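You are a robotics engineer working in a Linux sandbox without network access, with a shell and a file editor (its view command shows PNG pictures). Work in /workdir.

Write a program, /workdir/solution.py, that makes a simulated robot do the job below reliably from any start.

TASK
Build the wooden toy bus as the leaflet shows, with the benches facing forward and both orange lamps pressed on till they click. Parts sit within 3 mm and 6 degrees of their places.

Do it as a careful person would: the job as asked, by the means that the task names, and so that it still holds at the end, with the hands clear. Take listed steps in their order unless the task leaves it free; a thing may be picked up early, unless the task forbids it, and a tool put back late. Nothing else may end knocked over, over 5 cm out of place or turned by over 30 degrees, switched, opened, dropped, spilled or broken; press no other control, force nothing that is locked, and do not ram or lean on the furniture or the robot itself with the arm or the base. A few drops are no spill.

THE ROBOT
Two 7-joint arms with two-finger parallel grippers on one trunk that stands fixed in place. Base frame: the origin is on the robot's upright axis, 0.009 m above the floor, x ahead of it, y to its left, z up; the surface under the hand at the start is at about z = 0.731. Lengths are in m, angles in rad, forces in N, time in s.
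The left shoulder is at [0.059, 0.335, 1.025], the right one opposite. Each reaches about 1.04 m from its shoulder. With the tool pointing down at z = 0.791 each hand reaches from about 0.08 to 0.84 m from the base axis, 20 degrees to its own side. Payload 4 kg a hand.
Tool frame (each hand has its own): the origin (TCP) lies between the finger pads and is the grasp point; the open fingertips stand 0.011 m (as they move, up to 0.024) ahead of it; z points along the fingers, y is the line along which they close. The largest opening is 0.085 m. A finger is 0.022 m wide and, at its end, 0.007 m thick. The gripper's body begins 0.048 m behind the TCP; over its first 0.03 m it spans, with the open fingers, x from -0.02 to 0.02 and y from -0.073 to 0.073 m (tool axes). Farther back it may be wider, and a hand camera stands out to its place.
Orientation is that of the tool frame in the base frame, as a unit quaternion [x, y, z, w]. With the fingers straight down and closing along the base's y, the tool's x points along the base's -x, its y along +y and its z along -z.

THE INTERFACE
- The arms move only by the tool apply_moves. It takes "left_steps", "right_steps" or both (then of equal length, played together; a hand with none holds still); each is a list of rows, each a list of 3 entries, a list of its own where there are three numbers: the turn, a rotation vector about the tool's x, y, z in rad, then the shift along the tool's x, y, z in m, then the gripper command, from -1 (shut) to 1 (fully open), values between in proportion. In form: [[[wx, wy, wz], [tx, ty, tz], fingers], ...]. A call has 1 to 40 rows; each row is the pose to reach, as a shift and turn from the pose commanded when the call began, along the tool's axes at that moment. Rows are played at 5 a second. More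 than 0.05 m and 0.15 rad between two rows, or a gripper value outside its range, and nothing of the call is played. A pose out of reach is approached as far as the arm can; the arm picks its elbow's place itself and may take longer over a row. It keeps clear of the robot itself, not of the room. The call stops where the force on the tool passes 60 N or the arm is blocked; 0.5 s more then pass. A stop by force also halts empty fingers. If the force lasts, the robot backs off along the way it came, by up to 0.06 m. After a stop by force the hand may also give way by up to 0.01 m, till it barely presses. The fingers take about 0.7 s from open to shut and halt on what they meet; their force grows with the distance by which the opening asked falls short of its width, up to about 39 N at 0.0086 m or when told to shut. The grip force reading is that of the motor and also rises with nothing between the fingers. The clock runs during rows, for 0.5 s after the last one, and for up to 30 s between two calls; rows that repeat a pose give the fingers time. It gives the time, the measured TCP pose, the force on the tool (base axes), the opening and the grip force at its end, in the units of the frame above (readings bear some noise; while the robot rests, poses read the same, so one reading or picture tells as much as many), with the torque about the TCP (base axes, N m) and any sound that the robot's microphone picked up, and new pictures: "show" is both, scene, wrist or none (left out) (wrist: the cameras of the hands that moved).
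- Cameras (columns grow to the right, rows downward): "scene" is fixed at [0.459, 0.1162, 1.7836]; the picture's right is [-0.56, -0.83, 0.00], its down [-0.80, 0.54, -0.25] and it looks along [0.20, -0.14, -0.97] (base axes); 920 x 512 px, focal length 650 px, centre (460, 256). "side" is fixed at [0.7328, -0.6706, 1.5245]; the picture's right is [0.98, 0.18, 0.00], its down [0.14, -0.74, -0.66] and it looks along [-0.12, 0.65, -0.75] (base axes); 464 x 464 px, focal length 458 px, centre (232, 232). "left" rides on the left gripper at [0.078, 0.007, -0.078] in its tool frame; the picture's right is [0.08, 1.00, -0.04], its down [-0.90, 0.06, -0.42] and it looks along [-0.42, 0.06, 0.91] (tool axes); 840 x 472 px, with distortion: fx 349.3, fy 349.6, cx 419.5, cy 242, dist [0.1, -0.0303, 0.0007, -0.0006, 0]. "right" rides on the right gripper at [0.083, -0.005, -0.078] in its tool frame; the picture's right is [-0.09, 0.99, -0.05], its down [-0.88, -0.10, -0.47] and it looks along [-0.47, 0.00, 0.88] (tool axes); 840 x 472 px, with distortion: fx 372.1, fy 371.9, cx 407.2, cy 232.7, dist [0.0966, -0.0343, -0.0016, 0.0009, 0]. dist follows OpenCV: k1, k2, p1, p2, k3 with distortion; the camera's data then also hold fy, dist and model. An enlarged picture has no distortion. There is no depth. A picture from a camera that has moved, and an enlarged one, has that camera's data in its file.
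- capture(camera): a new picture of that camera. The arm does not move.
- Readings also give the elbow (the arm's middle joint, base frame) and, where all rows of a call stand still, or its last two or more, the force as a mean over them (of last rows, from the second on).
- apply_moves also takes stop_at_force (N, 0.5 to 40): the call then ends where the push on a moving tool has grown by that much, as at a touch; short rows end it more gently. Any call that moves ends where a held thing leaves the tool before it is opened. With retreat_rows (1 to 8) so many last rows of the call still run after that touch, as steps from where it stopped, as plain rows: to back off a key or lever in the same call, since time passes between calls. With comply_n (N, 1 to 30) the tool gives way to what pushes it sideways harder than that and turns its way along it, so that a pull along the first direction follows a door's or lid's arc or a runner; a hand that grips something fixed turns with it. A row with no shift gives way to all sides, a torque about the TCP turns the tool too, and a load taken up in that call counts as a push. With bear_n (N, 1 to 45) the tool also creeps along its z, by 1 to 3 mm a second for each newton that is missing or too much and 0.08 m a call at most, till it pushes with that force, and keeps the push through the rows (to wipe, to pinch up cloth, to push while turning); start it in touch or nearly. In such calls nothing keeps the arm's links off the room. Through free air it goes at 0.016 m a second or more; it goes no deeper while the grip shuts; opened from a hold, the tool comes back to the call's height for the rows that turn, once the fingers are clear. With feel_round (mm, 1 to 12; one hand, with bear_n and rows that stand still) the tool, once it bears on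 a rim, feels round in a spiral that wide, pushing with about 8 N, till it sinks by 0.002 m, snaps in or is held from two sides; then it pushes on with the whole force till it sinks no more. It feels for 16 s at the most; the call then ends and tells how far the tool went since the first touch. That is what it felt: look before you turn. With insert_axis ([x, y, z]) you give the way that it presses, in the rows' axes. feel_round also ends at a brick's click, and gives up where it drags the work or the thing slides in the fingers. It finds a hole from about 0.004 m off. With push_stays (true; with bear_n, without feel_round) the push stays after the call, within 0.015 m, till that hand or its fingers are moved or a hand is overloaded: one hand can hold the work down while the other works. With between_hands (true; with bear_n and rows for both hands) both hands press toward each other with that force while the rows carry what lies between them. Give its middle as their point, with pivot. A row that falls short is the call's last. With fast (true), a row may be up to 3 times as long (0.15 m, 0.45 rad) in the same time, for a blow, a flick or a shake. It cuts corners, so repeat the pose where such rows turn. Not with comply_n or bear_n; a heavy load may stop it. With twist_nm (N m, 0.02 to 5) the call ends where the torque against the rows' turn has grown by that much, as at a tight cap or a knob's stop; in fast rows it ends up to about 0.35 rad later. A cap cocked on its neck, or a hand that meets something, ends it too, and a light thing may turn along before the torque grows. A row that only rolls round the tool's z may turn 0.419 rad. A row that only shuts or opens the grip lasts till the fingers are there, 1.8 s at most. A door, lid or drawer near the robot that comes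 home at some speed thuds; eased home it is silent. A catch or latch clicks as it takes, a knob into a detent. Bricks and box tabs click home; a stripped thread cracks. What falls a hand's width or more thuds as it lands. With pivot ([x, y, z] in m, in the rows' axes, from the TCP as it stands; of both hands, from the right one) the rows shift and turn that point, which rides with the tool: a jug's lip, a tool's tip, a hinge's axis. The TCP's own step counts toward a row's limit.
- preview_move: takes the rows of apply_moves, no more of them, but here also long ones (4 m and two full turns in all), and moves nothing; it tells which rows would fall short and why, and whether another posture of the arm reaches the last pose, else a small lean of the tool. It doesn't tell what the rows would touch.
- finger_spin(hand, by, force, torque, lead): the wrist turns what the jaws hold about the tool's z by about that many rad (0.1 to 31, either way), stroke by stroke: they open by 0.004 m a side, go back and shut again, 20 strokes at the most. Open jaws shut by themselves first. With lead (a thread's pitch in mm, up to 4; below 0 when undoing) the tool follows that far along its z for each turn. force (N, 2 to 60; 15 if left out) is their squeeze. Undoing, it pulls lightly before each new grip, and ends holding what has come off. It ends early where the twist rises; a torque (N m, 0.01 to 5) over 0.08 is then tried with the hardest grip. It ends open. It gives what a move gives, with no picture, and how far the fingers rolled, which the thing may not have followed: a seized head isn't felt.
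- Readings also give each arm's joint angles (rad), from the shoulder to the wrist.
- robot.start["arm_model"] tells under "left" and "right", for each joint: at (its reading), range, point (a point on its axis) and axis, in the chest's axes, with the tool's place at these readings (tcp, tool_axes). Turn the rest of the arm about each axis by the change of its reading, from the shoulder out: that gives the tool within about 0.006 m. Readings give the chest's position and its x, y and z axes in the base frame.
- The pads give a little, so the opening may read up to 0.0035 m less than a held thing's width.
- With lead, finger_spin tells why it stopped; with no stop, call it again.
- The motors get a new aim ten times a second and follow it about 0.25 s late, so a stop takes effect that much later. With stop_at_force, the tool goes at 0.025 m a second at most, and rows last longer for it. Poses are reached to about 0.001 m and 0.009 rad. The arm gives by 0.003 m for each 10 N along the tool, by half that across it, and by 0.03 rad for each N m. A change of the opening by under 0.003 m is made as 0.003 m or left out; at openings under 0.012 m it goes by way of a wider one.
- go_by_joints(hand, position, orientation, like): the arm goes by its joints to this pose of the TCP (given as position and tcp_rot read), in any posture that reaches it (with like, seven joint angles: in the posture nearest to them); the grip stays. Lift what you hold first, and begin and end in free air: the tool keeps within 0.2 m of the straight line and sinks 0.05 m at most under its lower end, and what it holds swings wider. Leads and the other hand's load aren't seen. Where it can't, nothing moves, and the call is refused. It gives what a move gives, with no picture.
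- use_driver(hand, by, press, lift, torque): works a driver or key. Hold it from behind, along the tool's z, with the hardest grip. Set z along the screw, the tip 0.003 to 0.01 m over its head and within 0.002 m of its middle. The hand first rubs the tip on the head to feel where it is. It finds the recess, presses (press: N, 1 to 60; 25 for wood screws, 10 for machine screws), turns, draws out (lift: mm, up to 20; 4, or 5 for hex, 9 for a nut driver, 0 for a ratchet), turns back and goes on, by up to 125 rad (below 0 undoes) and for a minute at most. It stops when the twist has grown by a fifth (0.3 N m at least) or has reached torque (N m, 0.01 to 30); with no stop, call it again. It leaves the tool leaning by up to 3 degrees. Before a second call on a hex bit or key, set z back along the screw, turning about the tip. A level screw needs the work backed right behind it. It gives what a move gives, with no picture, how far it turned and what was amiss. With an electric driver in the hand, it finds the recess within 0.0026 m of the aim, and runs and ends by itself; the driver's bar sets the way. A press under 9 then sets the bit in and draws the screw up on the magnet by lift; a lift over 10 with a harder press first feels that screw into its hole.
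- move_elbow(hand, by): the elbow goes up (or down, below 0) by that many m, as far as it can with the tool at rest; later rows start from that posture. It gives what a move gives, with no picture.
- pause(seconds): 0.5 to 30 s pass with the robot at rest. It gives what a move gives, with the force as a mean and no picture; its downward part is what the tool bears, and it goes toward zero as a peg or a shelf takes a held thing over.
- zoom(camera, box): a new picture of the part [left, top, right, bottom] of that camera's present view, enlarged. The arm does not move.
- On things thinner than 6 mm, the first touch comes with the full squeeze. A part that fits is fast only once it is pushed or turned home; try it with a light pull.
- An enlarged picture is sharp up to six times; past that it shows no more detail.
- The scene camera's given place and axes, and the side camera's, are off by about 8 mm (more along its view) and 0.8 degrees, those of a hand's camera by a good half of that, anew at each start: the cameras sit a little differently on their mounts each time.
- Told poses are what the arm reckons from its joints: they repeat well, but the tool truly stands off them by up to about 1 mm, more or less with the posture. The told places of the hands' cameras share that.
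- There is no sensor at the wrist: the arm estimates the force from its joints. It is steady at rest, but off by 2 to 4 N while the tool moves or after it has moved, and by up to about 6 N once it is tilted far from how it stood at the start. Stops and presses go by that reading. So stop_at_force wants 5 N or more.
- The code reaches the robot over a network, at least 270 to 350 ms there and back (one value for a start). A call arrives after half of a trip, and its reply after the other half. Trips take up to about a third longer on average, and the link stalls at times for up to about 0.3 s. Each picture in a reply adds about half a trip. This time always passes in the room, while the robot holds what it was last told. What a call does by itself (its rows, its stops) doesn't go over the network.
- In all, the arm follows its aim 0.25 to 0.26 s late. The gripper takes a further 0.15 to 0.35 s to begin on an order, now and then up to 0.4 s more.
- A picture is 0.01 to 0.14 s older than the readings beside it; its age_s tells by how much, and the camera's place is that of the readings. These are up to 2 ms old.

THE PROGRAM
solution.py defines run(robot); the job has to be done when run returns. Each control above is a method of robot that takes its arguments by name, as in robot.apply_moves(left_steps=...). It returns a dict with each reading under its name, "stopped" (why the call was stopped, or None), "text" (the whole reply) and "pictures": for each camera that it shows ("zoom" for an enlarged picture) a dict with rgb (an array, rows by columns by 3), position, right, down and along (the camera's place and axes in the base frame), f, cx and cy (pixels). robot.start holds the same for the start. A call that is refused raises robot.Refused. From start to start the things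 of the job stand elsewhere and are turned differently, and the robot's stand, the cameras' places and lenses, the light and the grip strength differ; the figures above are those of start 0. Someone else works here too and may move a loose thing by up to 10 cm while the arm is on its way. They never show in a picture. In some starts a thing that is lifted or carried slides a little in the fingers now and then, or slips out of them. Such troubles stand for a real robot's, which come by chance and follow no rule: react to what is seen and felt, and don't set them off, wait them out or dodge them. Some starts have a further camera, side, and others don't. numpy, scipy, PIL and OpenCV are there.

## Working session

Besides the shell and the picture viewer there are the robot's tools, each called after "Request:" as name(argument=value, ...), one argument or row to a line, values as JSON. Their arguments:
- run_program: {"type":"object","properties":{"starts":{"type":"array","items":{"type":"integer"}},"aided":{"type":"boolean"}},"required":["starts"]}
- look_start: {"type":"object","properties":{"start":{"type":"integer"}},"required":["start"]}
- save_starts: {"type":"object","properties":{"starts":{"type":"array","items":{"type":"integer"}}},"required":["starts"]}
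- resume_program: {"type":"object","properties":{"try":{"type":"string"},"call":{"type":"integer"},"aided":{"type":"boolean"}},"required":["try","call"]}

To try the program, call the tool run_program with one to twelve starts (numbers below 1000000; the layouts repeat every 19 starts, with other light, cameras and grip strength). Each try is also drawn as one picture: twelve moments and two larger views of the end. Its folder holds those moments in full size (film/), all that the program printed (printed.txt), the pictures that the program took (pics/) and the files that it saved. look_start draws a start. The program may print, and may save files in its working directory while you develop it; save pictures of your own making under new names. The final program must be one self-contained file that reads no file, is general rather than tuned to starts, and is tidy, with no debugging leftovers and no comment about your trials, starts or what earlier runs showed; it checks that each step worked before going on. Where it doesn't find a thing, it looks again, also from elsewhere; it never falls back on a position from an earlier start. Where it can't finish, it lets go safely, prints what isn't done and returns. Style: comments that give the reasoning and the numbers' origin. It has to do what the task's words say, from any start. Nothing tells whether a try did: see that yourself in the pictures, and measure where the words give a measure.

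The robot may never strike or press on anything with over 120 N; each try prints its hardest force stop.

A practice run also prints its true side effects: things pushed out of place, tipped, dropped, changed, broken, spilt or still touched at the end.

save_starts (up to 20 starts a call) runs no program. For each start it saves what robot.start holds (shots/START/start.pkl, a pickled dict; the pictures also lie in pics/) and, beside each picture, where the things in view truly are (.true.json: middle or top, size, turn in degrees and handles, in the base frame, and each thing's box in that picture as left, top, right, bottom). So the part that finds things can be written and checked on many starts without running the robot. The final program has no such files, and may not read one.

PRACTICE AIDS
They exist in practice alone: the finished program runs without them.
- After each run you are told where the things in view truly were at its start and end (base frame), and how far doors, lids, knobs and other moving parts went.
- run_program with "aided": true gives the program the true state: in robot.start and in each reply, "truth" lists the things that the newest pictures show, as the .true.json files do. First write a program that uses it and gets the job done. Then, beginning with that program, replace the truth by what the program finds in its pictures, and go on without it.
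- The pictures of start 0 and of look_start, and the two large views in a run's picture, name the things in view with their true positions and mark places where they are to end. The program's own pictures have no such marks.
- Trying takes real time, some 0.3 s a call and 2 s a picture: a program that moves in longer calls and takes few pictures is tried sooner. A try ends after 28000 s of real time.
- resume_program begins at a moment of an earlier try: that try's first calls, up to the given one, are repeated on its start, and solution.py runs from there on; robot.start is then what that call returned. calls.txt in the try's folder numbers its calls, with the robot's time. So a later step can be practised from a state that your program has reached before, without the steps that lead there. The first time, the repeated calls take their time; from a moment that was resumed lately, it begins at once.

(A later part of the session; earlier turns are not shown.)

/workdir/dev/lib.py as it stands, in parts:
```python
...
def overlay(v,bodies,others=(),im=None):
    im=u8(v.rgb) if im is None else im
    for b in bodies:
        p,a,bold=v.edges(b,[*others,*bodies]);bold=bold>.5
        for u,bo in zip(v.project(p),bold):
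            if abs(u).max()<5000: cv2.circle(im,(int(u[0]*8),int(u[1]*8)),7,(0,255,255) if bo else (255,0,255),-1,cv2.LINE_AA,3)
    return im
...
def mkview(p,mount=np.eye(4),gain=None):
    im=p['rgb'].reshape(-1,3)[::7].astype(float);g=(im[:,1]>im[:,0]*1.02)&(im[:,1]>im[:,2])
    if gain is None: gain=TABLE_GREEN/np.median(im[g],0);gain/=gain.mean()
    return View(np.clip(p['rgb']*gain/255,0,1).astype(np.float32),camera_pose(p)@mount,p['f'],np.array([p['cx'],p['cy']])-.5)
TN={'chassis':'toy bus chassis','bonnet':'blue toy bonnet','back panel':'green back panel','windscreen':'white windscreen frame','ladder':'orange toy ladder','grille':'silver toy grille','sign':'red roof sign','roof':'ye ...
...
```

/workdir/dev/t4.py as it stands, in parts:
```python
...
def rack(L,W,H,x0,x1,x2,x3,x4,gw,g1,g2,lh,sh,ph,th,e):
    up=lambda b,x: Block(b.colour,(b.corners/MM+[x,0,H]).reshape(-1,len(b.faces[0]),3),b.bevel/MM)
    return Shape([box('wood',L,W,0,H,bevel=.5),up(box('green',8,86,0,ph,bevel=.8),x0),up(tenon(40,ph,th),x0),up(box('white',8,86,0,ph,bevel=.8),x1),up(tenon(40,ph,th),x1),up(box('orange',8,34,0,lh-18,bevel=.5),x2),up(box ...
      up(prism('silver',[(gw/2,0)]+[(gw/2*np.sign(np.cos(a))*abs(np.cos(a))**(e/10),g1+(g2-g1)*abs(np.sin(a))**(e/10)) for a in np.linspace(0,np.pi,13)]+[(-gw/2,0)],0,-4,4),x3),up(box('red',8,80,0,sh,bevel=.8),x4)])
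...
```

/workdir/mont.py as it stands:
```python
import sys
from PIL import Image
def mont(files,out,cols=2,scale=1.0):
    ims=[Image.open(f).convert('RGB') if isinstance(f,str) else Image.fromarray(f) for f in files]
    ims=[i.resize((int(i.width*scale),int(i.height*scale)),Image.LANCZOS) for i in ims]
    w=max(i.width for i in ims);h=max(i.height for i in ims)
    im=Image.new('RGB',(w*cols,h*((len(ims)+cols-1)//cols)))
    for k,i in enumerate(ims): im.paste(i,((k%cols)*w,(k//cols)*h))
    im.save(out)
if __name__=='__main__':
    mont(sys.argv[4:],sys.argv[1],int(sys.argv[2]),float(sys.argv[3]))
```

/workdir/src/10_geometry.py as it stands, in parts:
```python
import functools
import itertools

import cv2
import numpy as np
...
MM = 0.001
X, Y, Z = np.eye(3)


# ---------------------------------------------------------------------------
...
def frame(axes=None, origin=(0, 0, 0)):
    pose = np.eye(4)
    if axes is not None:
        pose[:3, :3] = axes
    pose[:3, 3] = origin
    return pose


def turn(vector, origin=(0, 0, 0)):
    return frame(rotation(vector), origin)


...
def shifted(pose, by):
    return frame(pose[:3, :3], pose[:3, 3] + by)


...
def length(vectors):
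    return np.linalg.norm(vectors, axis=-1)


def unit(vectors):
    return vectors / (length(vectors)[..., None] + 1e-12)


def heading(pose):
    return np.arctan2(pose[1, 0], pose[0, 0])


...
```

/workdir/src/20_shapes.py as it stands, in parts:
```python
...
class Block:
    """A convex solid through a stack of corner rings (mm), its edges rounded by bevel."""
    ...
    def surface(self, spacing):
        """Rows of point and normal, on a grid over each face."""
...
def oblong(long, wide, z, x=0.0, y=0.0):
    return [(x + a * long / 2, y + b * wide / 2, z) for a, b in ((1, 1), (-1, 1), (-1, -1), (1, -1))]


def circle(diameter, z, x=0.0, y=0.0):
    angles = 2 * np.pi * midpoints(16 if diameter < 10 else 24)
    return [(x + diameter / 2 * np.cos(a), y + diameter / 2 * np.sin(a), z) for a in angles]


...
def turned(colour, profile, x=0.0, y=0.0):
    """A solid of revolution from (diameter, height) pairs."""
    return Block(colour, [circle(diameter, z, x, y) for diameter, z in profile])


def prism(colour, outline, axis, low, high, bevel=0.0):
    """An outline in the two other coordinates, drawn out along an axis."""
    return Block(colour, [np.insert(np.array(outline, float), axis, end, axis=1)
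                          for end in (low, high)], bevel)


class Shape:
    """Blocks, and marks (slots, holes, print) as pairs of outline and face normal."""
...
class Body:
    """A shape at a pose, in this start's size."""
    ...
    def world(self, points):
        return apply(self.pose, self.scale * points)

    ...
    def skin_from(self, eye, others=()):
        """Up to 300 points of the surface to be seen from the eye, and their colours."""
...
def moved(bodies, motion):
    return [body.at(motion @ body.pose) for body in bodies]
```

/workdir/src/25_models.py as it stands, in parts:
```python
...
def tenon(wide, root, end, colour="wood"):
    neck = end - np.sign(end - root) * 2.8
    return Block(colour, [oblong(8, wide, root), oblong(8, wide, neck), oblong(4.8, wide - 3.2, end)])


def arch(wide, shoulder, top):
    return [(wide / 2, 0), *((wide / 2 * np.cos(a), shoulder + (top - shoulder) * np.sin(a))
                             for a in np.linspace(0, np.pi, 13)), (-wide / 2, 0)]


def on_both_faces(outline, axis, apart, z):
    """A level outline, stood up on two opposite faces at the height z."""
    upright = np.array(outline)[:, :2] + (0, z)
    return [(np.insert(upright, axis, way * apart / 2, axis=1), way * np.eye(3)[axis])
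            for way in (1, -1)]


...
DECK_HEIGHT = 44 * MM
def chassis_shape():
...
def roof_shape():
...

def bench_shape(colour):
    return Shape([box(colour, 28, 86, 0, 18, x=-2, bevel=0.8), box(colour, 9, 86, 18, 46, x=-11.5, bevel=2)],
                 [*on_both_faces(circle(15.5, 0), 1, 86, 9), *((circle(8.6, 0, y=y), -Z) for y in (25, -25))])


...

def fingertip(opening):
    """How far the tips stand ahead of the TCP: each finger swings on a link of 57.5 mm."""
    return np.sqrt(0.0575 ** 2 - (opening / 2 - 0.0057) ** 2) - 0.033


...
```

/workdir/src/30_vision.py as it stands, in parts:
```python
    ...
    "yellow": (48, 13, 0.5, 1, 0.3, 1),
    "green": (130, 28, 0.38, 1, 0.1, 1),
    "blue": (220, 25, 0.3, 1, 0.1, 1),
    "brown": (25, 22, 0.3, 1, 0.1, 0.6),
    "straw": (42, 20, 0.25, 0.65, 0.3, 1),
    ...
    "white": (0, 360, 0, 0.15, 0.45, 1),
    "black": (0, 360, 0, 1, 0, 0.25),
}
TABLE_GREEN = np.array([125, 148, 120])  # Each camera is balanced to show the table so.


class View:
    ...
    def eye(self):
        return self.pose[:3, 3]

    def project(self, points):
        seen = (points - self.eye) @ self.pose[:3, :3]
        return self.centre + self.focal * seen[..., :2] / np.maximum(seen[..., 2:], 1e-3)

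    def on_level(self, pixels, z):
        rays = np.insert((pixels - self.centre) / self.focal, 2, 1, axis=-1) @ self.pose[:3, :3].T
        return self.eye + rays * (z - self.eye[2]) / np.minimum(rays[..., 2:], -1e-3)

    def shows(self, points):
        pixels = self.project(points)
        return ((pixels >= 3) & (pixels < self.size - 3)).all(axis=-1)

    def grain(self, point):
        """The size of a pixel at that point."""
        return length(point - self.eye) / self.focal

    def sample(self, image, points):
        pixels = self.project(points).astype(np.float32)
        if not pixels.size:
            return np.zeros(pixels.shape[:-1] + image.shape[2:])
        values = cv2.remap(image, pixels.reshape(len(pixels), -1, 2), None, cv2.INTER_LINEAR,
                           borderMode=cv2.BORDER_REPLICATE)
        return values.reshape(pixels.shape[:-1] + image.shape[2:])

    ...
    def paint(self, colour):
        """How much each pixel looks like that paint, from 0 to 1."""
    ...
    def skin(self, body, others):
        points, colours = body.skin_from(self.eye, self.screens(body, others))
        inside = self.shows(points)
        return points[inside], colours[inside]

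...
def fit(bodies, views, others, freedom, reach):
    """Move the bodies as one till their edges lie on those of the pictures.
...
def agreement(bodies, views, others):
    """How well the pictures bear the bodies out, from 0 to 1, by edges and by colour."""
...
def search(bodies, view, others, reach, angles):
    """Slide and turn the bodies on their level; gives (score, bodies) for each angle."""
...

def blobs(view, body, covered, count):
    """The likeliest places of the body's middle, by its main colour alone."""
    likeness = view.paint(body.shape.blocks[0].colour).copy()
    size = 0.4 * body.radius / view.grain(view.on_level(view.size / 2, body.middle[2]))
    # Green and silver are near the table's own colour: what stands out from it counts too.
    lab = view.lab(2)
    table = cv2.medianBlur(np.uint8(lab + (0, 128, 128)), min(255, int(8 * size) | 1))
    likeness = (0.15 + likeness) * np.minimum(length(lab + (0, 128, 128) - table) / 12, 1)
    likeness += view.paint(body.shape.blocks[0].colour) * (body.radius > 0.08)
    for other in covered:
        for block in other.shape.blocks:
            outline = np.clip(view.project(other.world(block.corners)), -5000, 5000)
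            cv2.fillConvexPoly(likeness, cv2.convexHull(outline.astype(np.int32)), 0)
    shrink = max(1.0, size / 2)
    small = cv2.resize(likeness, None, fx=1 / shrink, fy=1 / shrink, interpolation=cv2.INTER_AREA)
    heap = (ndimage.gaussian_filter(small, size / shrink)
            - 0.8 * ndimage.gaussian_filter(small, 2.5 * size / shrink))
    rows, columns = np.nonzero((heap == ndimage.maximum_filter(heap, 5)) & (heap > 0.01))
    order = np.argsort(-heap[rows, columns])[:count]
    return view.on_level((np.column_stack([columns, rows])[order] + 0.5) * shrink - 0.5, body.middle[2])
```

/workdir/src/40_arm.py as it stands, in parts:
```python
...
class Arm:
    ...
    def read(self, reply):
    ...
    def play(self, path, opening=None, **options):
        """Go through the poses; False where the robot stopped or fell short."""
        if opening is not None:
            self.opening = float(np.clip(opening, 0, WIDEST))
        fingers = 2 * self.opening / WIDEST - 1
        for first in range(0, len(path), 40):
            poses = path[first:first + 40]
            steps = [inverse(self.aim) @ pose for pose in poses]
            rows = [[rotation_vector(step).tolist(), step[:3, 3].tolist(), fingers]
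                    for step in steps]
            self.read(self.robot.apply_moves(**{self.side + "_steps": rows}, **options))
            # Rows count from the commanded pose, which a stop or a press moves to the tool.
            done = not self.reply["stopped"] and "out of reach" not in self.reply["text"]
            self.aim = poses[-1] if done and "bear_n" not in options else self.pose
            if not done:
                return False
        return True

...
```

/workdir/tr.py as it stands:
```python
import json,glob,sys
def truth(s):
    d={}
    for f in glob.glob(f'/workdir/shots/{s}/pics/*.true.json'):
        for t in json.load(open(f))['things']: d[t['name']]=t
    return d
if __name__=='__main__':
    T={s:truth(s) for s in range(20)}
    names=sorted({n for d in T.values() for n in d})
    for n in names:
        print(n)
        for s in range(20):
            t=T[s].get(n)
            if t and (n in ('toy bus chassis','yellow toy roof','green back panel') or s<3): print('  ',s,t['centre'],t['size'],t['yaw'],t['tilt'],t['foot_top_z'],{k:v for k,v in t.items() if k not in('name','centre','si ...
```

```bash
cd /workdir
python3 - <<'E'
p='/workdir/src/25_models.py';s=open(p).read()
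a=s.index('def bench_shape');b=s.index('def fingertip')
s=s[:a]+'''class Part:
    """A kind of part: its shape, and how it is handled.

    turns: in how many ways, turned about z, it fits its seat and looks the same.
    depth: how far it slides onto its pegs or into its slot.
    rests: the directions in it that can point down where it lies loose, the usual one first.
    holds: where to pinch it, as point, closing axis, width, bite (how far the fingertips
        pass the point) and a cost that ranks the holds.
    """

    def __init__(self, shape, turns, depth, rests, holds):
        self.shape, self.turns, self.depth = shape, turns, depth * MM
        self.rests, self.holds = unit(np.array(rests, float)), holds

    def alike(self, pose):
        return [pose @ turn(2 * np.pi * i / self.turns * Z) for i in range(self.turns)]

    def lying(self, rest, level, scale):
        """The part on that side, on a level surface."""
        axis = unit(np.cross(rest, -Z) + 1e-6 * Y)
        body = Body(self.shape, turn(axis * np.arccos(-rest[2])), scale)
        return body.at(shifted(body.pose, (level - body.corners()[:, 2].min()) * Z))


def bench(colour):
    shape = Shape([box(colour, 28, 86, 0, 18, x=-2, bevel=0.8), box(colour, 9, 86, 18, 46, x=-11.5, bevel=2)],
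                  [*on_both_faces(circle(15.5, 0), 1, 86, 9), *((circle(8.6, 0, y=y), -Z) for y in (25, -25))])
    return Part(shape, 1, 10, [-Z, -X, (28, 0, 19), X, Y, -Y],
                [((-11.5, 0, 35), X, 9, 10, 0), ((-5, 0, 14), Y, 86, 9, 1),
                 *(((-11.5, y, 34), X, 9, 11, 0.6) for y in (30, -30)),
                 *(((4, y, 9), Z, 18, 8, 0.6) for y in (0, 30, -30))])


def panel(colour, foot, marks):
    shape = Shape([box(colour, 8, 86, 0, 80, bevel=0.8), tenon(foot, 0, -13), tenon(40, 80, 92)], marks)
    return Part(shape, 2, 13, [X], [((0, 0, 72), X, 8, 11, 0), ((0, 0, 62), Y, 86, 11, 1),
                                    ((0, 0, 86), Y, 40, 4, 1.5)])


CHASSIS = chassis_shape()
RACK = Shape([box("wood", 196, 96, 0, 20, bevel=0.5)])
RACK_SLOTS = (-84, -42, 0, 42, 84)
RACKED = {"back panel": 20, "windscreen": 20, "ladder": 101, "grille": 20, "sign": 20}  # Heights.
LEAFLET = Shape([prism("white", [(0, 0), (140, 252), (180, 0)], 1, -200, 200)], spacing=6 * MM)

LAMP = Part(Shape([turned("orange", [(16, 0), (16, 18), (11, 22.6)])], [(circle(8.4, 0), -Z)], 1.2 * MM),
            24, 10, [X, -Z, Z], [((0, 0, 12), Y, 16, 7, 0)])
PARTS = {
    **{colour + " bench": bench(colour) for colour in ("red", "yellow", "blue", "green")},
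    "left lamp": LAMP,
    "right lamp": LAMP,
    "bonnet": Part(Shape([prism("blue", arch(45.8, 22, 35.8), 0, -30.9, 30.9)],
                         [(circle(8.6, 0, x), -Z) for x in (18, -18)]),
                   2, 10, [-Z, Z, Y, X],
                   [((0, 0, 21), X, 61.8, 10, 0), ((-14, 0, 16), Y, 45.8, 9, 0.2)]),
    "grille": Part(Shape([prism("silver", arch(46, 26, 40), 0, -4, 4), tenon(30, 0, -13)]),
                   2, 13, [X], [((0, 0, 18), Y, 46, 11, 0), ((0, 0, 29), X, 8, 8, 0)]),
    "back panel": panel("green", 60, on_both_faces(circle(66, 0), 0, 8, 40)),
    "windscreen": panel("white", 50, [mark for y in (19.8, -19.8) for mark in
                                      on_both_faces(oblong(32, 30, 0, y), 0, 8, 56.5)]),
    "roof": Part(roof_shape(), 1, 12, [-Z],
                 [((-3, 0, 13), X, 50, 3.5, 0), *(((0, y, 17), Y, 8, 7, 0.3) for y in (46, -46))]),
    "drum": Part(Shape([turned("red", [(32, 0), (32, 31)]), turned("white", [(33.2, 31), (33.2, 34.3)])],
                       [(circle(14.6, 0), -Z)]),
                 24, 10, [-Z, X, Z], [((0, 0, 22), Y, 33, 10, 0)]),
    "trunk": Part(Shape([box("brown", 22, 48, 0, 34, bevel=1.8)], [(oblong(10.6, 10.6, 0), -Z)]),
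                  2, 10, [-Z, X, Y, Z],
                  [((0, 0, 23), X, 22, 10, 0), ((0, 0, 23), Y, 48, 10, 0.1), ((0, 0, 17), Z, 34, 9, 0.3)]),
    "bale": Part(Shape([box("straw", 28, 42, 0, 24, bevel=2),
                        Block("straw", [oblong(28, 42, 24), oblong(22, 42, 32)]),
                        Block("straw", [oblong(22, 42, 32), oblong(4, 44, 39)])],
                       [(oblong(10.6, 10.6, 0), -Z)]),
                 2, 10, [-Z, X, Y],
                 [((0, 0, 18), X, 28, 9, 0.1), ((0, 0, 23), Y, 43, 10, 0)]),
    "churn": Part(Shape([turned("silver", [(30, 0), (30, 28), (18, 36)]), turned("silver", [(18, 36), (18, 41)]),
                         turned("silver", [(22, 41), (22, 45)])], [(circle(14.6, 0), -Z)]),
                  24, 10, [-Z, X, Z], [((0, 0, 20), Y, 30, 9, 0)]),
    "ladder": Part(Shape([box("orange", 8, 50, 0, 18, bevel=1), tenon(34, 0, -95, "orange")],
                         [mark for z in range(5) for mark in on_both_faces(oblong(22, 11, 0), 0, 8, -11.5 - 16 * z)]),
                   2, 95, [X], [((0, 0, 10), X, 8, 7.5, 0), ((0, 0, 10), Y, 50, 7.5, 0)]),
    "sign": Part(Shape([box("red", 8, 80, 0, 26, bevel=1), tenon(30, 0, -8)]),
                 2, 8, [X], [((0, 0, 16), X, 8, 10, 0), ((0, 0, 14), Y, 80, 10, 0.6)]),
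}


'''+s[b:]
open(p,'w').write(s)

p='/workdir/src/30_vision.py';s=open(p).read()
a=s.index('def blobs(')
s=s[:a]+'''def locate(bodies, view, others, freedom, reach):
    """The best pose within reach, in any heading, as (agreement, bodies).

    Benches, lamps, roof and chassis look nearly the same from both ends, so the best
    guess and its opposite are both fitted before they are compared.
    """
    results = search(bodies, view, others, reach, 2 * np.pi * np.arange(48) / 48)
    best = max(range(48), key=lambda i: results[i][0])
    opposite = max((i % 48 for i in range(best + 22, best + 27)), key=lambda i: results[i][0])
    fits = [fit(results[i][1], [view], others, freedom, max(3 * MM, bodies[0].radius / 12))
            for i in (best, opposite)]
    return max(((agreement(fitted, [view], others), fitted) for fitted in fits), key=first)


def blobs(view, body, covered):
    """Places where the body's middle may be, by its colours alone, the likeliest first."""
    level = body.middle[2]
    size = 0.4 * body.radius / view.grain(view.on_level(view.size / 2, level))
    shrink = max(1.0, size / 3)
    lab = np.uint8(view.lab(2) + (0, 128, 128))
    # Green and silver are near the table's own colour: it counts how a spot stands out.
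    around = cv2.medianBlur(lab, min(255, int(8 * size) | 1))
    contrast = np.minimum(length(lab - around.astype(np.float32)) / 12 + (size > 20), 1)
    for other in (*covered, *view.blinds):
        for block in other.shape.blocks:
            corners = other.world(block.corners)
            if ((corners - view.eye) @ view.pose[:3, 2]).min() > 0.01:
                cv2.fillConvexPoly(contrast, cv2.convexHull(np.int32(view.project(corners))), 0)
    _, colours = body.skin_from(body.middle + unit(X + Y + 4 * Z))
    heap = 1.0
    for colour in set(colours):
        small = cv2.resize((0.1 + view.paint(colour)) * contrast, None, fx=1 / shrink,
                           fy=1 / shrink, interpolation=cv2.INTER_AREA)
        spot = (ndimage.gaussian_filter(small, size / shrink)
                - 0.8 * ndimage.gaussian_filter(small, 2.5 * size / shrink))
        heap = heap * np.maximum(spot, 0) ** np.mean(colours == colour)
    rows, columns = np.nonzero((heap == ndimage.maximum_filter(heap, 7)) & (heap > 0.005))
    order = np.argsort(-heap[rows, columns])
    return view.on_level((np.column_stack([columns, rows])[order] + 0.5) * shrink - 0.5, level)


'''
open(p,'w').write(s)
p='/workdir/src/10_geometry.py';s=open(p).read()
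s=s.replace("import itertools\n","import itertools\nimport operator\n").replace("X, Y, Z = np.eye(3)\n","X, Y, Z = np.eye(3)\nfirst = operator.itemgetter(0)\n")
open(p,'w').write(s)
p='/workdir/src/40_arm.py';s=open(p).read()
s=s.replace("for first in range(0, len(path), 40):\n            poses = path[first:first + 40]","for begin in range(0, len(path), 40):\n            poses = path[begin:begin + 40]")
open(p,'w').write(s)
E
cat > src/50_workplace.py <<'E'
# ---------------------------------------------------------------------------
# What is known of the workplace
# ---------------------------------------------------------------------------

# How a thing may differ from a guess, as standard deviations of shift and turn.
STANDING = np.diag([0.01, 0.01, 0.7 * MM, 0.003, 0.003, 0.2])
FLOATING = np.diag([0.02, 0.02, 0.03, 0.01, 0.01, 0.2])
ASKEW = np.diag([0.01, 0.01, 0.005, 0.15, 0.15, 0.2])
# A true pose agrees with a picture by 0.6 to 0.9, a wrong thing seldom by over 0.45.
SURE, LIKELY = 0.62, 0.45


def resized(body, eye, level):
    """The body that looks the same from the eye, but has its origin on that level."""
    ratio = (level - eye[2]) / (body.pose[2, 3] - eye[2])
    return Body(body.shape, frame(body.pose[:3, :3], eye + ratio * (body.pose[:3, 3] - eye)),
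                ratio * body.scale)


class Workplace:
    """The table and the things on it, as last seen."""

    def __init__(self):
        self.table = 0.735  # The task gives this to about 1 cm; the hands' cameras then measure it.
        self.scale = 0.97
        self.outline = None
        self.things = {}
        self.riders = {"chassis": [], "rack": []}

    def group(self, name):
        """The name, and those of the parts that move with it."""
        return [name, *self.riders.get(name, ())]

    def without(self, *names):
        return [body for name, body in self.things.items() if name not in names]

    def release(self, name):
        for riders in self.riders.values():
            if name in riders:
                riders.remove(name)

    def inland(self, point):
        """How far the point lies inside the table's edge."""
        return cv2.pointPolygonTest(self.outline, (float(point[0]), float(point[1])), True)

    def find_table(self, view):
        green = ndimage.binary_opening(view.paint("table") > 0.5, iterations=3)
        labels, _ = ndimage.label(ndimage.binary_closing(green, iterations=4))
        pixels = np.argwhere(labels == np.bincount(labels[labels > 0]).argmax())[::7, ::-1]
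        self.outline = cv2.convexHull(np.float32(view.on_level(pixels, self.table)[:, :2]))

    def hunt(self, bodies, views, others, freedom=STANDING, count=4):
        """Look for the bodies all over the first view; the others show parts of it larger."""
        lead = bodies[0]
        places = [place for place in blobs(views[0], lead, others) if self.inland(place) > -0.03]
        best = 0.0, bodies
        for place in places[:count]:
            rim = place + 1.2 * lead.radius * np.array([X, -X, Y, -Y])
            view = max(views, key=lambda view: (view.shows(rim).sum(), view.focal))
            trial = moved(bodies, frame(origin=place - lead.middle))
            best = max(best, locate(trial, view, others, freedom, 0.6 * lead.radius), key=first)
            if best[0] > SURE + 0.1:
                break
        return best

    def find_chassis(self, view):
        """A first guess from the scene camera alone, or None."""
        level = self.table + self.scale * DECK_HEIGHT
        guess = Body(CHASSIS, frame(origin=level * Z), self.scale)
        score, (chassis,) = self.hunt([guess], [view], [], FLOATING)
        return resized(chassis, view.eye, level) if score > LIKELY else None

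    def find_leaflet(self, view):
        """The tent card comes in sizes of its own."""
        score, (leaflet,) = max(
            (self.hunt([Body(LEAFLET, frame(origin=self.table * Z), scale)], [view],
                       self.without("leaflet"), FLOATING, 2) for scale in (0.9, 0.98, 1.06, 1.14)), key=first)
        self.things["leaflet"] = resized(leaflet, view.eye, self.table)
        return score

    def find_rack(self, views):
        """Find the rack, and which flat part stands in which of its slots."""
        guess = Body(RACK, frame(origin=self.table * Z), self.scale)
        score, (rack,) = self.hunt([guess], views, self.without("rack", *RACKED))
        trials = [[Body(PARTS[name].shape, frame(rack.pose[:3, :3], rack.world(np.array([x, 0, z]) * MM)),
                        self.scale) for x in RACK_SLOTS] for name, z in RACKED.items()]
        scores = [[agreement([body], views, [rack]) for body in row] for row in trials]
        slots = linear_sum_assignment(scores, maximize=True)[1]
        self.things.update({name: row[slot] for name, row, slot in zip(RACKED, trials, slots)}, rack=rack)
        self.riders["rack"] = list(RACKED)
        return score, slots

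    def find_part(self, name, views):
        """Look for a loose part, at first on its usual side, then on the others."""
        part, best = PARTS[name], (0.0, None)
        for rest in part.rests:
            score, bodies = self.hunt([part.lying(rest, self.table, self.scale)], views, self.without(name))
            best = max(best, (score, bodies[0]), key=first)
            if best[0] > SURE:
                break
        if best[0] > LIKELY:
            self.things[name] = best[1]
        return best[0]


E
sed -i 's/^    "black": (0, 360, 0, 1, 0, 0.25),/&\n    "table": (112, 45, 0.13, 0.5, 0.2, 1),/' src/30_vision.py
cat > dev/v2.py <<'E'
from lib import *
import time
for s in map(int,sys.argv[1:]):
    sh,T=pickle.load(open(f'runs/006_start{s}/shots.pkl','rb'));T={**truth(s%19),**T};M,P,k=pickle.load(open(f'dev/cal{s}.pkl','rb'))
    V=[mkview(t[2],M['scene']) for t in sh[:5]];t0=time.time()
    w=Workplace();w.scale=k;w.table=P[2,3]-k*DECK_HEIGHT;w.things['chassis']=Body(CHASSIS,P,k);w.find_table(V[0])
    out=[f'roof {w.find_part("roof",V):.2f}',f'leaf {w.find_leaflet(V[0]):.2f} k{w.things["leaflet"].scale:.2f}','rack %.2f %s'%w.find_rack(V)]
    for n in sorted(PARTS,key=lambda n:-PARTS[n].shape.radius):
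        if n in w.things: continue
        a=w.find_part(n,V);b=w.things.get(n);o=f'{n} {a:.2f}'
        if b and TN.get(n) in T:
            t=T[TN[n]];o+=f" e{length(b.middle-t['centre'])*1e3:.0f}"+(' TILT' if b.pose[2,2]<.9 else '')
            if 'bench' in n and abs((np.degrees(heading(b.pose))-t['yaw']+180)%360-180)>5: o+=' YAW'
        out.append(o)
    print(s,round(time.time()-t0),'| '.join(out))
    im=overlay(V[0],list(w.things.values()));cv2.polylines(im,[np.int32(V[0].project(np.insert(w.outline[:,0],2,w.table,axis=1)))],True,(255,0,0))
    mont([im],f'pics/o{s}.png',1,1)
E
python3 dev/v2.py 95 96 97 98 99 >/tmp/a & python3 dev/v2.py 100 101 102 103 104; wait; cat /tmp/a; python3 mont.py pics/a.png 3 0.7 pics/o9[5-9].png pics/o10[0-4].png
```

```text
100 14 roof 0.83| leaf 0.93 k0.90| rack 0.71 [0 3 2 1 4]| red bench 0.64 e1| yellow bench 0.81 e1| blue bench 0.81 e1| green bench 0.49 e20 TILT| bonnet 0.88 e1| bale 0.76 e1| trunk 0.48 e430| churn 0.75 e1| drum 0.74 e1| left lamp 0.75| right lamp 0.72
101 9 roof 0.87| leaf 0.39 k0.90| rack 0.64 [0 1 2 3 4]| red bench 0.78 e4| yellow bench 0.60 e1| blue bench 0.85 e3| green bench 0.81 e4| bonnet 0.92 e0| bale 0.81 e1| trunk 0.89 e1| churn 0.76 e1| drum 0.82 e1| left lamp 0.80| right lamp 0.76
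102 9 roof 0.77| leaf 0.82 k0.89| rack 0.76 [4 3 2 1 0]| red bench 0.75 e2| yellow bench 0.75 e1| blue bench 0.91 e1| green bench 0.36| bonnet 0.73 e1| bale 0.81 e1| trunk 0.70 e1| churn 0.78 e1| drum 0.79 e1| left lamp 0.73| right lamp 0.77
103 13 roof 0.78| leaf 0.48 k0.86| rack 0.58 [0 1 2 3 4]| red bench 0.78 e2| yellow bench 0.22| blue bench 0.87 e2| green bench 0.85 e3| bonnet 0.22| bale 0.79 e2| trunk 0.92 e2| churn 0.79 e2| drum 0.81 e2| left lamp 0.85| right lamp 0.69
104 6 roof 0.78| leaf 0.75 k1.04| rack 0.46 [1 0 2 3 4]| red bench 0.79 e4| yellow bench 0.96 e3| blue bench 0.91 e3| green bench 0.89 e3| bonnet 0.86 e2| bale 0.77 e3| trunk 0.86 e2| churn 0.82 e2| drum 0.80 e2| left lamp 0.80| right lamp 0.78
95 16 roof 0.90| leaf 0.91 k1.07| rack 0.71 [0 1 2 3 4]| red bench 0.80 e2| yellow bench 0.80 e2| blue bench 0.85 e2| green bench 0.12| bonnet 0.84 e2| bale 0.67 e1| trunk 0.92 e1| churn 0.78 e1| drum 0.81 e1| left lamp 0.76| right lamp 0.62
96 17 roof 0.82| leaf 0.45 k1.09| rack 0.74 [0 1 2 3 4]| red bench 0.35| yellow bench 0.86 e3| blue bench 0.87 e4| green bench 0.87 e3| bonnet 0.30| bale 0.38| trunk 0.91 e2| churn 0.48 e699 TILT| drum 0.39| left lamp 0.62| right lamp 0.61
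97 8 roof 0.74| leaf 0.35 k1.04| rack 0.56 [0 1 2 3 4]| red bench 0.66 e1| yellow bench 0.84 e1| blue bench 0.83 e0| green bench 0.89 e2| bonnet 0.90 e1| bale 0.69 e3| trunk 0.44| churn 0.78 e3| drum 0.81 e4| left lamp 0.81| right lamp 0.79
98 6 roof 0.92| leaf 0.91 k0.89| rack 0.68 [4 1 2 3 0]| red bench 0.89 e1| yellow bench 0.90 e1| blue bench 0.82 e1| green bench 0.89 e1| bonnet 0.95 e2| bale 0.82 e1| trunk 0.92 e2| churn 0.76 e2| drum 0.87 e1| left lamp 0.73| right lamp 0.84
99 9 roof 0.87| leaf 0.59 k0.90| rack 0.50 [4 1 2 3 0]| red bench 0.86 e1| yellow bench 0.65 e2| blue bench 0.87 e1| green bench 0.81 e1| bonnet 0.77 e1| bale 0.74 e1| trunk 0.56 e440| churn 0.78 e1| drum 0.80 e2| left lamp 0.73| right lamp 0.68
```

View /workdir/pics/a.png

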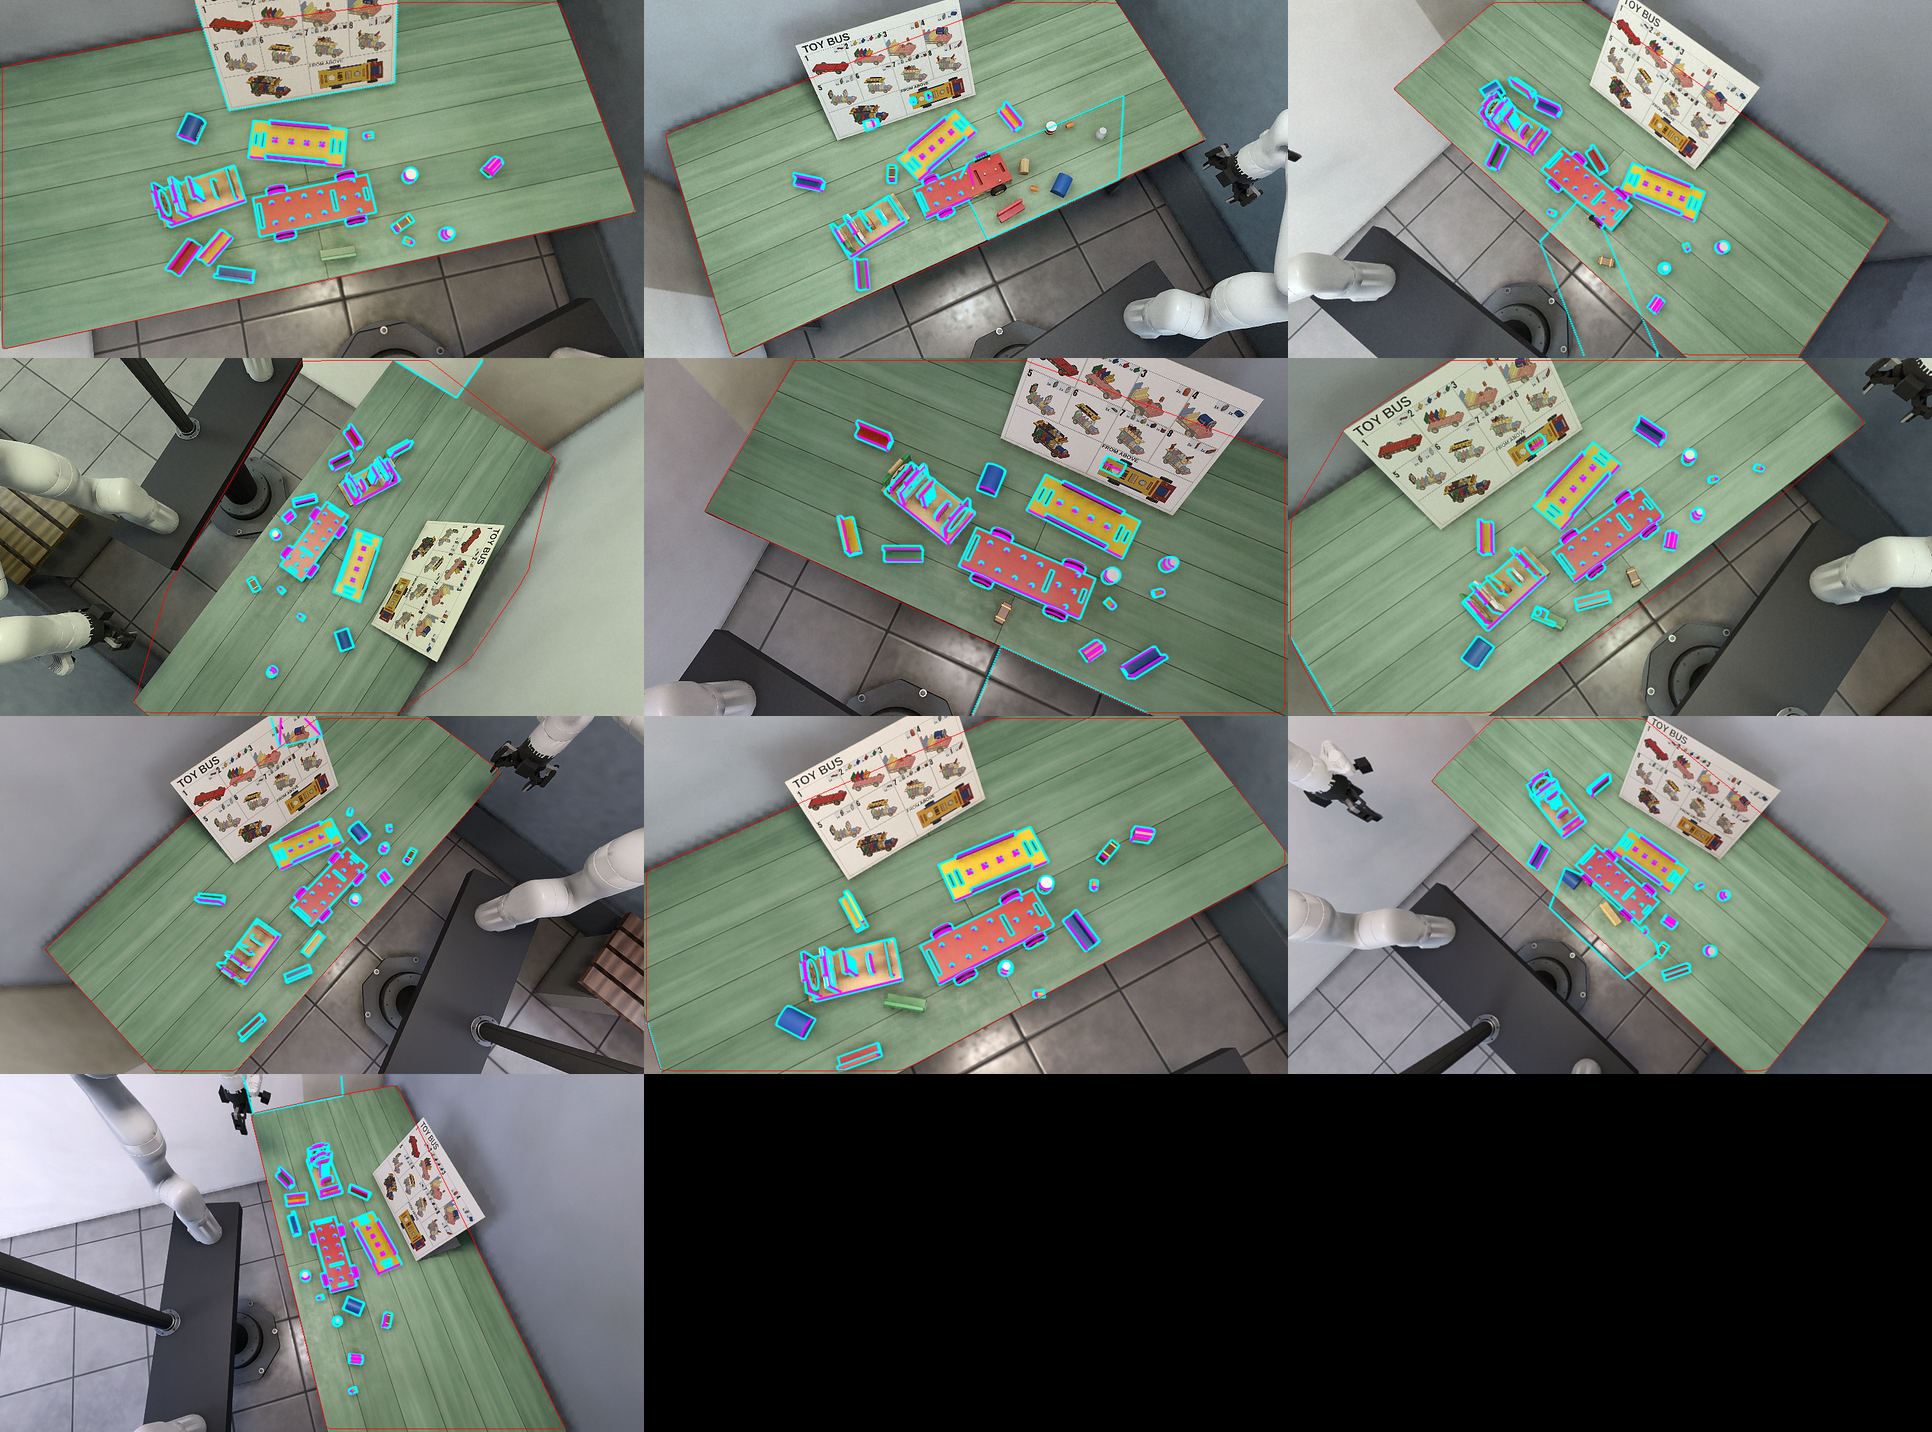

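```bash
cd /workdir && python3 - <<'E'
p='/workdir/src/50_workplace.py';s=open(p).read()
a=s.index('    def find_leaflet');b=s.index('    def find_part')
s=s[:a]+'''    def find_leaflet(self, view):
        """The tent card is where fine print is densest. It comes in sizes of its own."""
        light = view.lab()[..., 0]
        ink = np.float32(light < 0.75 * ndimage.grey_closing(light, 7)) * (
            ndimage.maximum_filter(light, 9) > np.percentile(light, 60))
        guess = Body(LEAFLET, frame(origin=self.table * Z))
        density = ndimage.gaussian_filter(ink, 0.07 / view.grain(self.things["chassis"].middle))
        pixel = np.array(np.unravel_index(density.argmax(), density.shape))[::-1]
        place = view.on_level(pixel, guess.middle[2])
        pose = shifted(guess.pose, place - guess.middle)
        others, found = self.without("leaflet"), []
        for scale in (0.85, 0.92, 1.0, 1.08, 1.16):
            _, bodies = max(search([Body(LEAFLET, pose, scale)], view, others, 0.18,
                                   np.linspace(-1, 1, 21)), key=first)
            bodies = fit(bodies, [view], others, FLOATING, 0.025)
            found.append((agreement(bodies, [view], others), bodies[0]))
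        score, leaflet = max(found, key=first)
        self.things["leaflet"] = resized(leaflet, view.eye, self.table)
        return score

    def find_rack(self, views):
        rack = Body(RACK, frame(origin=self.table * Z), self.scale)
        parts = [Body(PARTS[name].shape, frame(origin=rack.world(np.array(place) * MM)), self.scale)
                 for name, place in RACK_PLACES.items()]
        self.riders["rack"] = list(RACK_PLACES)
        score, bodies = self.hunt([rack, *parts], views, self.without(*self.group("rack")))
        self.things.update(zip(self.group("rack"), bodies))
        return score

'''+s[b:]
s=s.replace("count=4","count=7")
open(p,'w').write(s)
p='/workdir/src/25_models.py';s=open(p).read()
a=s.index('RACK_SLOTS');b=s.index('LEAFLET =')
s=s[:a]+'''RACK_PLACES = {"back panel": (-84, 0, 20), "windscreen": (-42, 0, 20), "ladder": (0, 0, 101),
               "grille": (42, 0, 20), "sign": (84, 0, 20)}  # Each slot is cut for its own part.
'''+s[b:]
open(p,'w').write(s)
p='/workdir/src/30_vision.py';s=open(p).read()
s=s.replace('"green": (130, 28, 0.38,','"green": (130, 30, 0.25,').replace('TABLE_GREEN = np.array([125, 148, 120])  # Each camera is balanced to show the table so.\n','')
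s=s.replace("lab = np.uint8(view.lab(2) + (0, 128, 128))","lab = np.uint8(view.lab() + (0, 128, 128))").replace("/ 12 + (size > 20)","/ 8 + (size > 20)").replace('"brown": (25, 22, 0.3, 1, 0.1, 0.6)','"brown": (25, 25, 0.2, 1, 0.1, 0.7)').replace('"table": (112, 45, 0.13,','"table": (120, 50, 0.13,')
open(p,'w').write(s)
p='/workdir/dev/lib.py';s=open(p).read()
s=s.replace("if gain is None: gain=TABLE_GREEN/np.median(im[g],0);gain/=gain.mean()","if gain is None: gain=1.")
open(p,'w').write(s)
p='/workdir/dev/v2.py';s=open(p).read()
s=s.replace(";w.find_table(V[0])",""";la=w.find_leaflet(V[0]);L=w.things['leaflet'];c=V[0].sample(V[0].rgb,V[0].skin(L,[])[0]);paper=np.median(c[c.sum(1)>np.median(c.sum(1))],0)
    V=[mkview(t[2],M['scene'],paper.mean()/paper) for t in sh[:5]];w.find_table(V[0])""").replace("{w.find_leaflet(V[0]):.2f}","{la:.2f} {paper}").replace("'rack %.2f %s'","'rack %.2f'").replace("key=lambda n:-PARTS[n].shape.radius","key=lambda n:('green' in n,-PARTS[n].shape.radius)")
open(p,'w').write(s)
E
python3 dev/v2.py 95 96 97 98 99 >/tmp/a & python3 dev/v2.py 100 101 102 103 104; wait; cat /tmp/a; python3 mont.py pics/a.png 3 0.6 pics/o9[5-9].png pics/o10[0-3].png
```

```text
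100 6 roof 0.83| leaf 0.74 [0.84 0.76 0.7 ] k1.13| rack 0.80| red bench 0.91 e1| yellow bench 0.81 e1| blue bench 0.81 e1| bonnet 0.88 e1| bale 0.75 e1| trunk 0.86 e2| churn 0.75 e1| drum 0.79 e1| left lamp 0.74| right lamp 0.71| green bench 0.69 e1
101 11 roof 0.86| leaf 0.95 [0.8  0.76 0.74] k1.15| rack 0.73| red bench 0.78 e4| yellow bench 0.53 e396 YAW| blue bench 0.87 e3| bonnet 0.92 e0| bale 0.81 e1| trunk 0.90 e1| churn 0.76 e1| drum 0.83 e1| left lamp 0.81| right lamp 0.75| green bench 0.80 e4
102 7 roof 0.77| leaf 0.25 [0.79 0.82 0.82] k0.91| rack 0.75| red bench 0.75 e2| yellow bench 0.73 e1| blue bench 0.92 e1| bonnet 0.73 e1| bale 0.82 e1| trunk 0.69 e1| churn 0.78 e1| drum 0.80 e1| left lamp 0.77| right lamp 0.71| green bench 0.71 e2
103 19 roof 0.78| leaf 0.64 [0.62 0.59 0.6 ] k1.00| rack 0.70| red bench 0.78 e2| yellow bench 0.43| blue bench 0.87 e2| bonnet 0.83 e2| bale 0.79 e2| trunk 0.92 e2| churn 0.79 e2| drum 0.81 e2| left lamp 0.84| right lamp 0.70| green bench 0.85 e3
104 12 roof 0.79| leaf 0.80 [0.79 0.82 0.81] k1.01| rack 0.71| red bench 0.79 e4| yellow bench 0.96 e3| blue bench 0.91 e3| bonnet 0.86 e2| bale 0.76 e3| trunk 0.86 e2| churn 0.82 e2| drum 0.80 e2| left lamp 0.80| right lamp 0.77| green bench 0.89 e3
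95 16 roof 0.90| leaf 0.90 [0.78 0.79 0.69] k1.07| rack 0.71| red bench 0.80 e2| yellow bench 0.81 e2| blue bench 0.86 e2| bonnet 0.84 e2| bale 0.70 e1| trunk 0.93 e1| churn 0.79 e1| drum 0.81 e1| left lamp 0.76| right lamp 0.65| green bench 0.73 e871 TILT
96 4 roof 0.82| leaf 0.97 [0.89 0.82 0.84] k1.13| rack 0.80| red bench 0.85 e1| yellow bench 0.85 e3| blue bench 0.87 e4| bonnet 0.90 e1| bale 0.77 e2| trunk 0.91 e2| churn 0.77 e3| drum 0.85 e2| left lamp 0.82| right lamp 0.81| green bench 0.87 e3
97 13 roof 0.74| leaf 0.42 [0.85 0.87 0.83] k0.85| rack 0.71| red bench 0.66 e1| yellow bench 0.85 e1| blue bench 0.83 e0| bonnet 0.92 e1| bale 0.69 e3| trunk 0.70 e3| churn 0.79 e3| drum 0.81 e4| left lamp 0.78| right lamp 0.81| green bench 0.89 e2
98 5 roof 0.82| leaf 0.96 [0.81 0.82 0.78] k1.01| rack 0.75| red bench 0.89 e1| yellow bench 0.91 e1| blue bench 0.82 e1| bonnet 0.92 e2| bale 0.82 e1| trunk 0.92 e2| churn 0.76 e2| drum 0.85 e1| left lamp 0.84| right lamp 0.75| green bench 0.89 e1
99 14 roof 0.87| leaf 0.93 [0.77 0.77 0.69] k1.12| rack 0.69| red bench 0.86 e1| yellow bench 0.65 e2| blue bench 0.87 e1| bonnet 0.77 e1| bale 0.74 e1| trunk 0.75 e2| churn 0.77 e1| drum 0.80 e2| left lamp 0.74| right lamp 0.68| green bench 0.81 e1
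```

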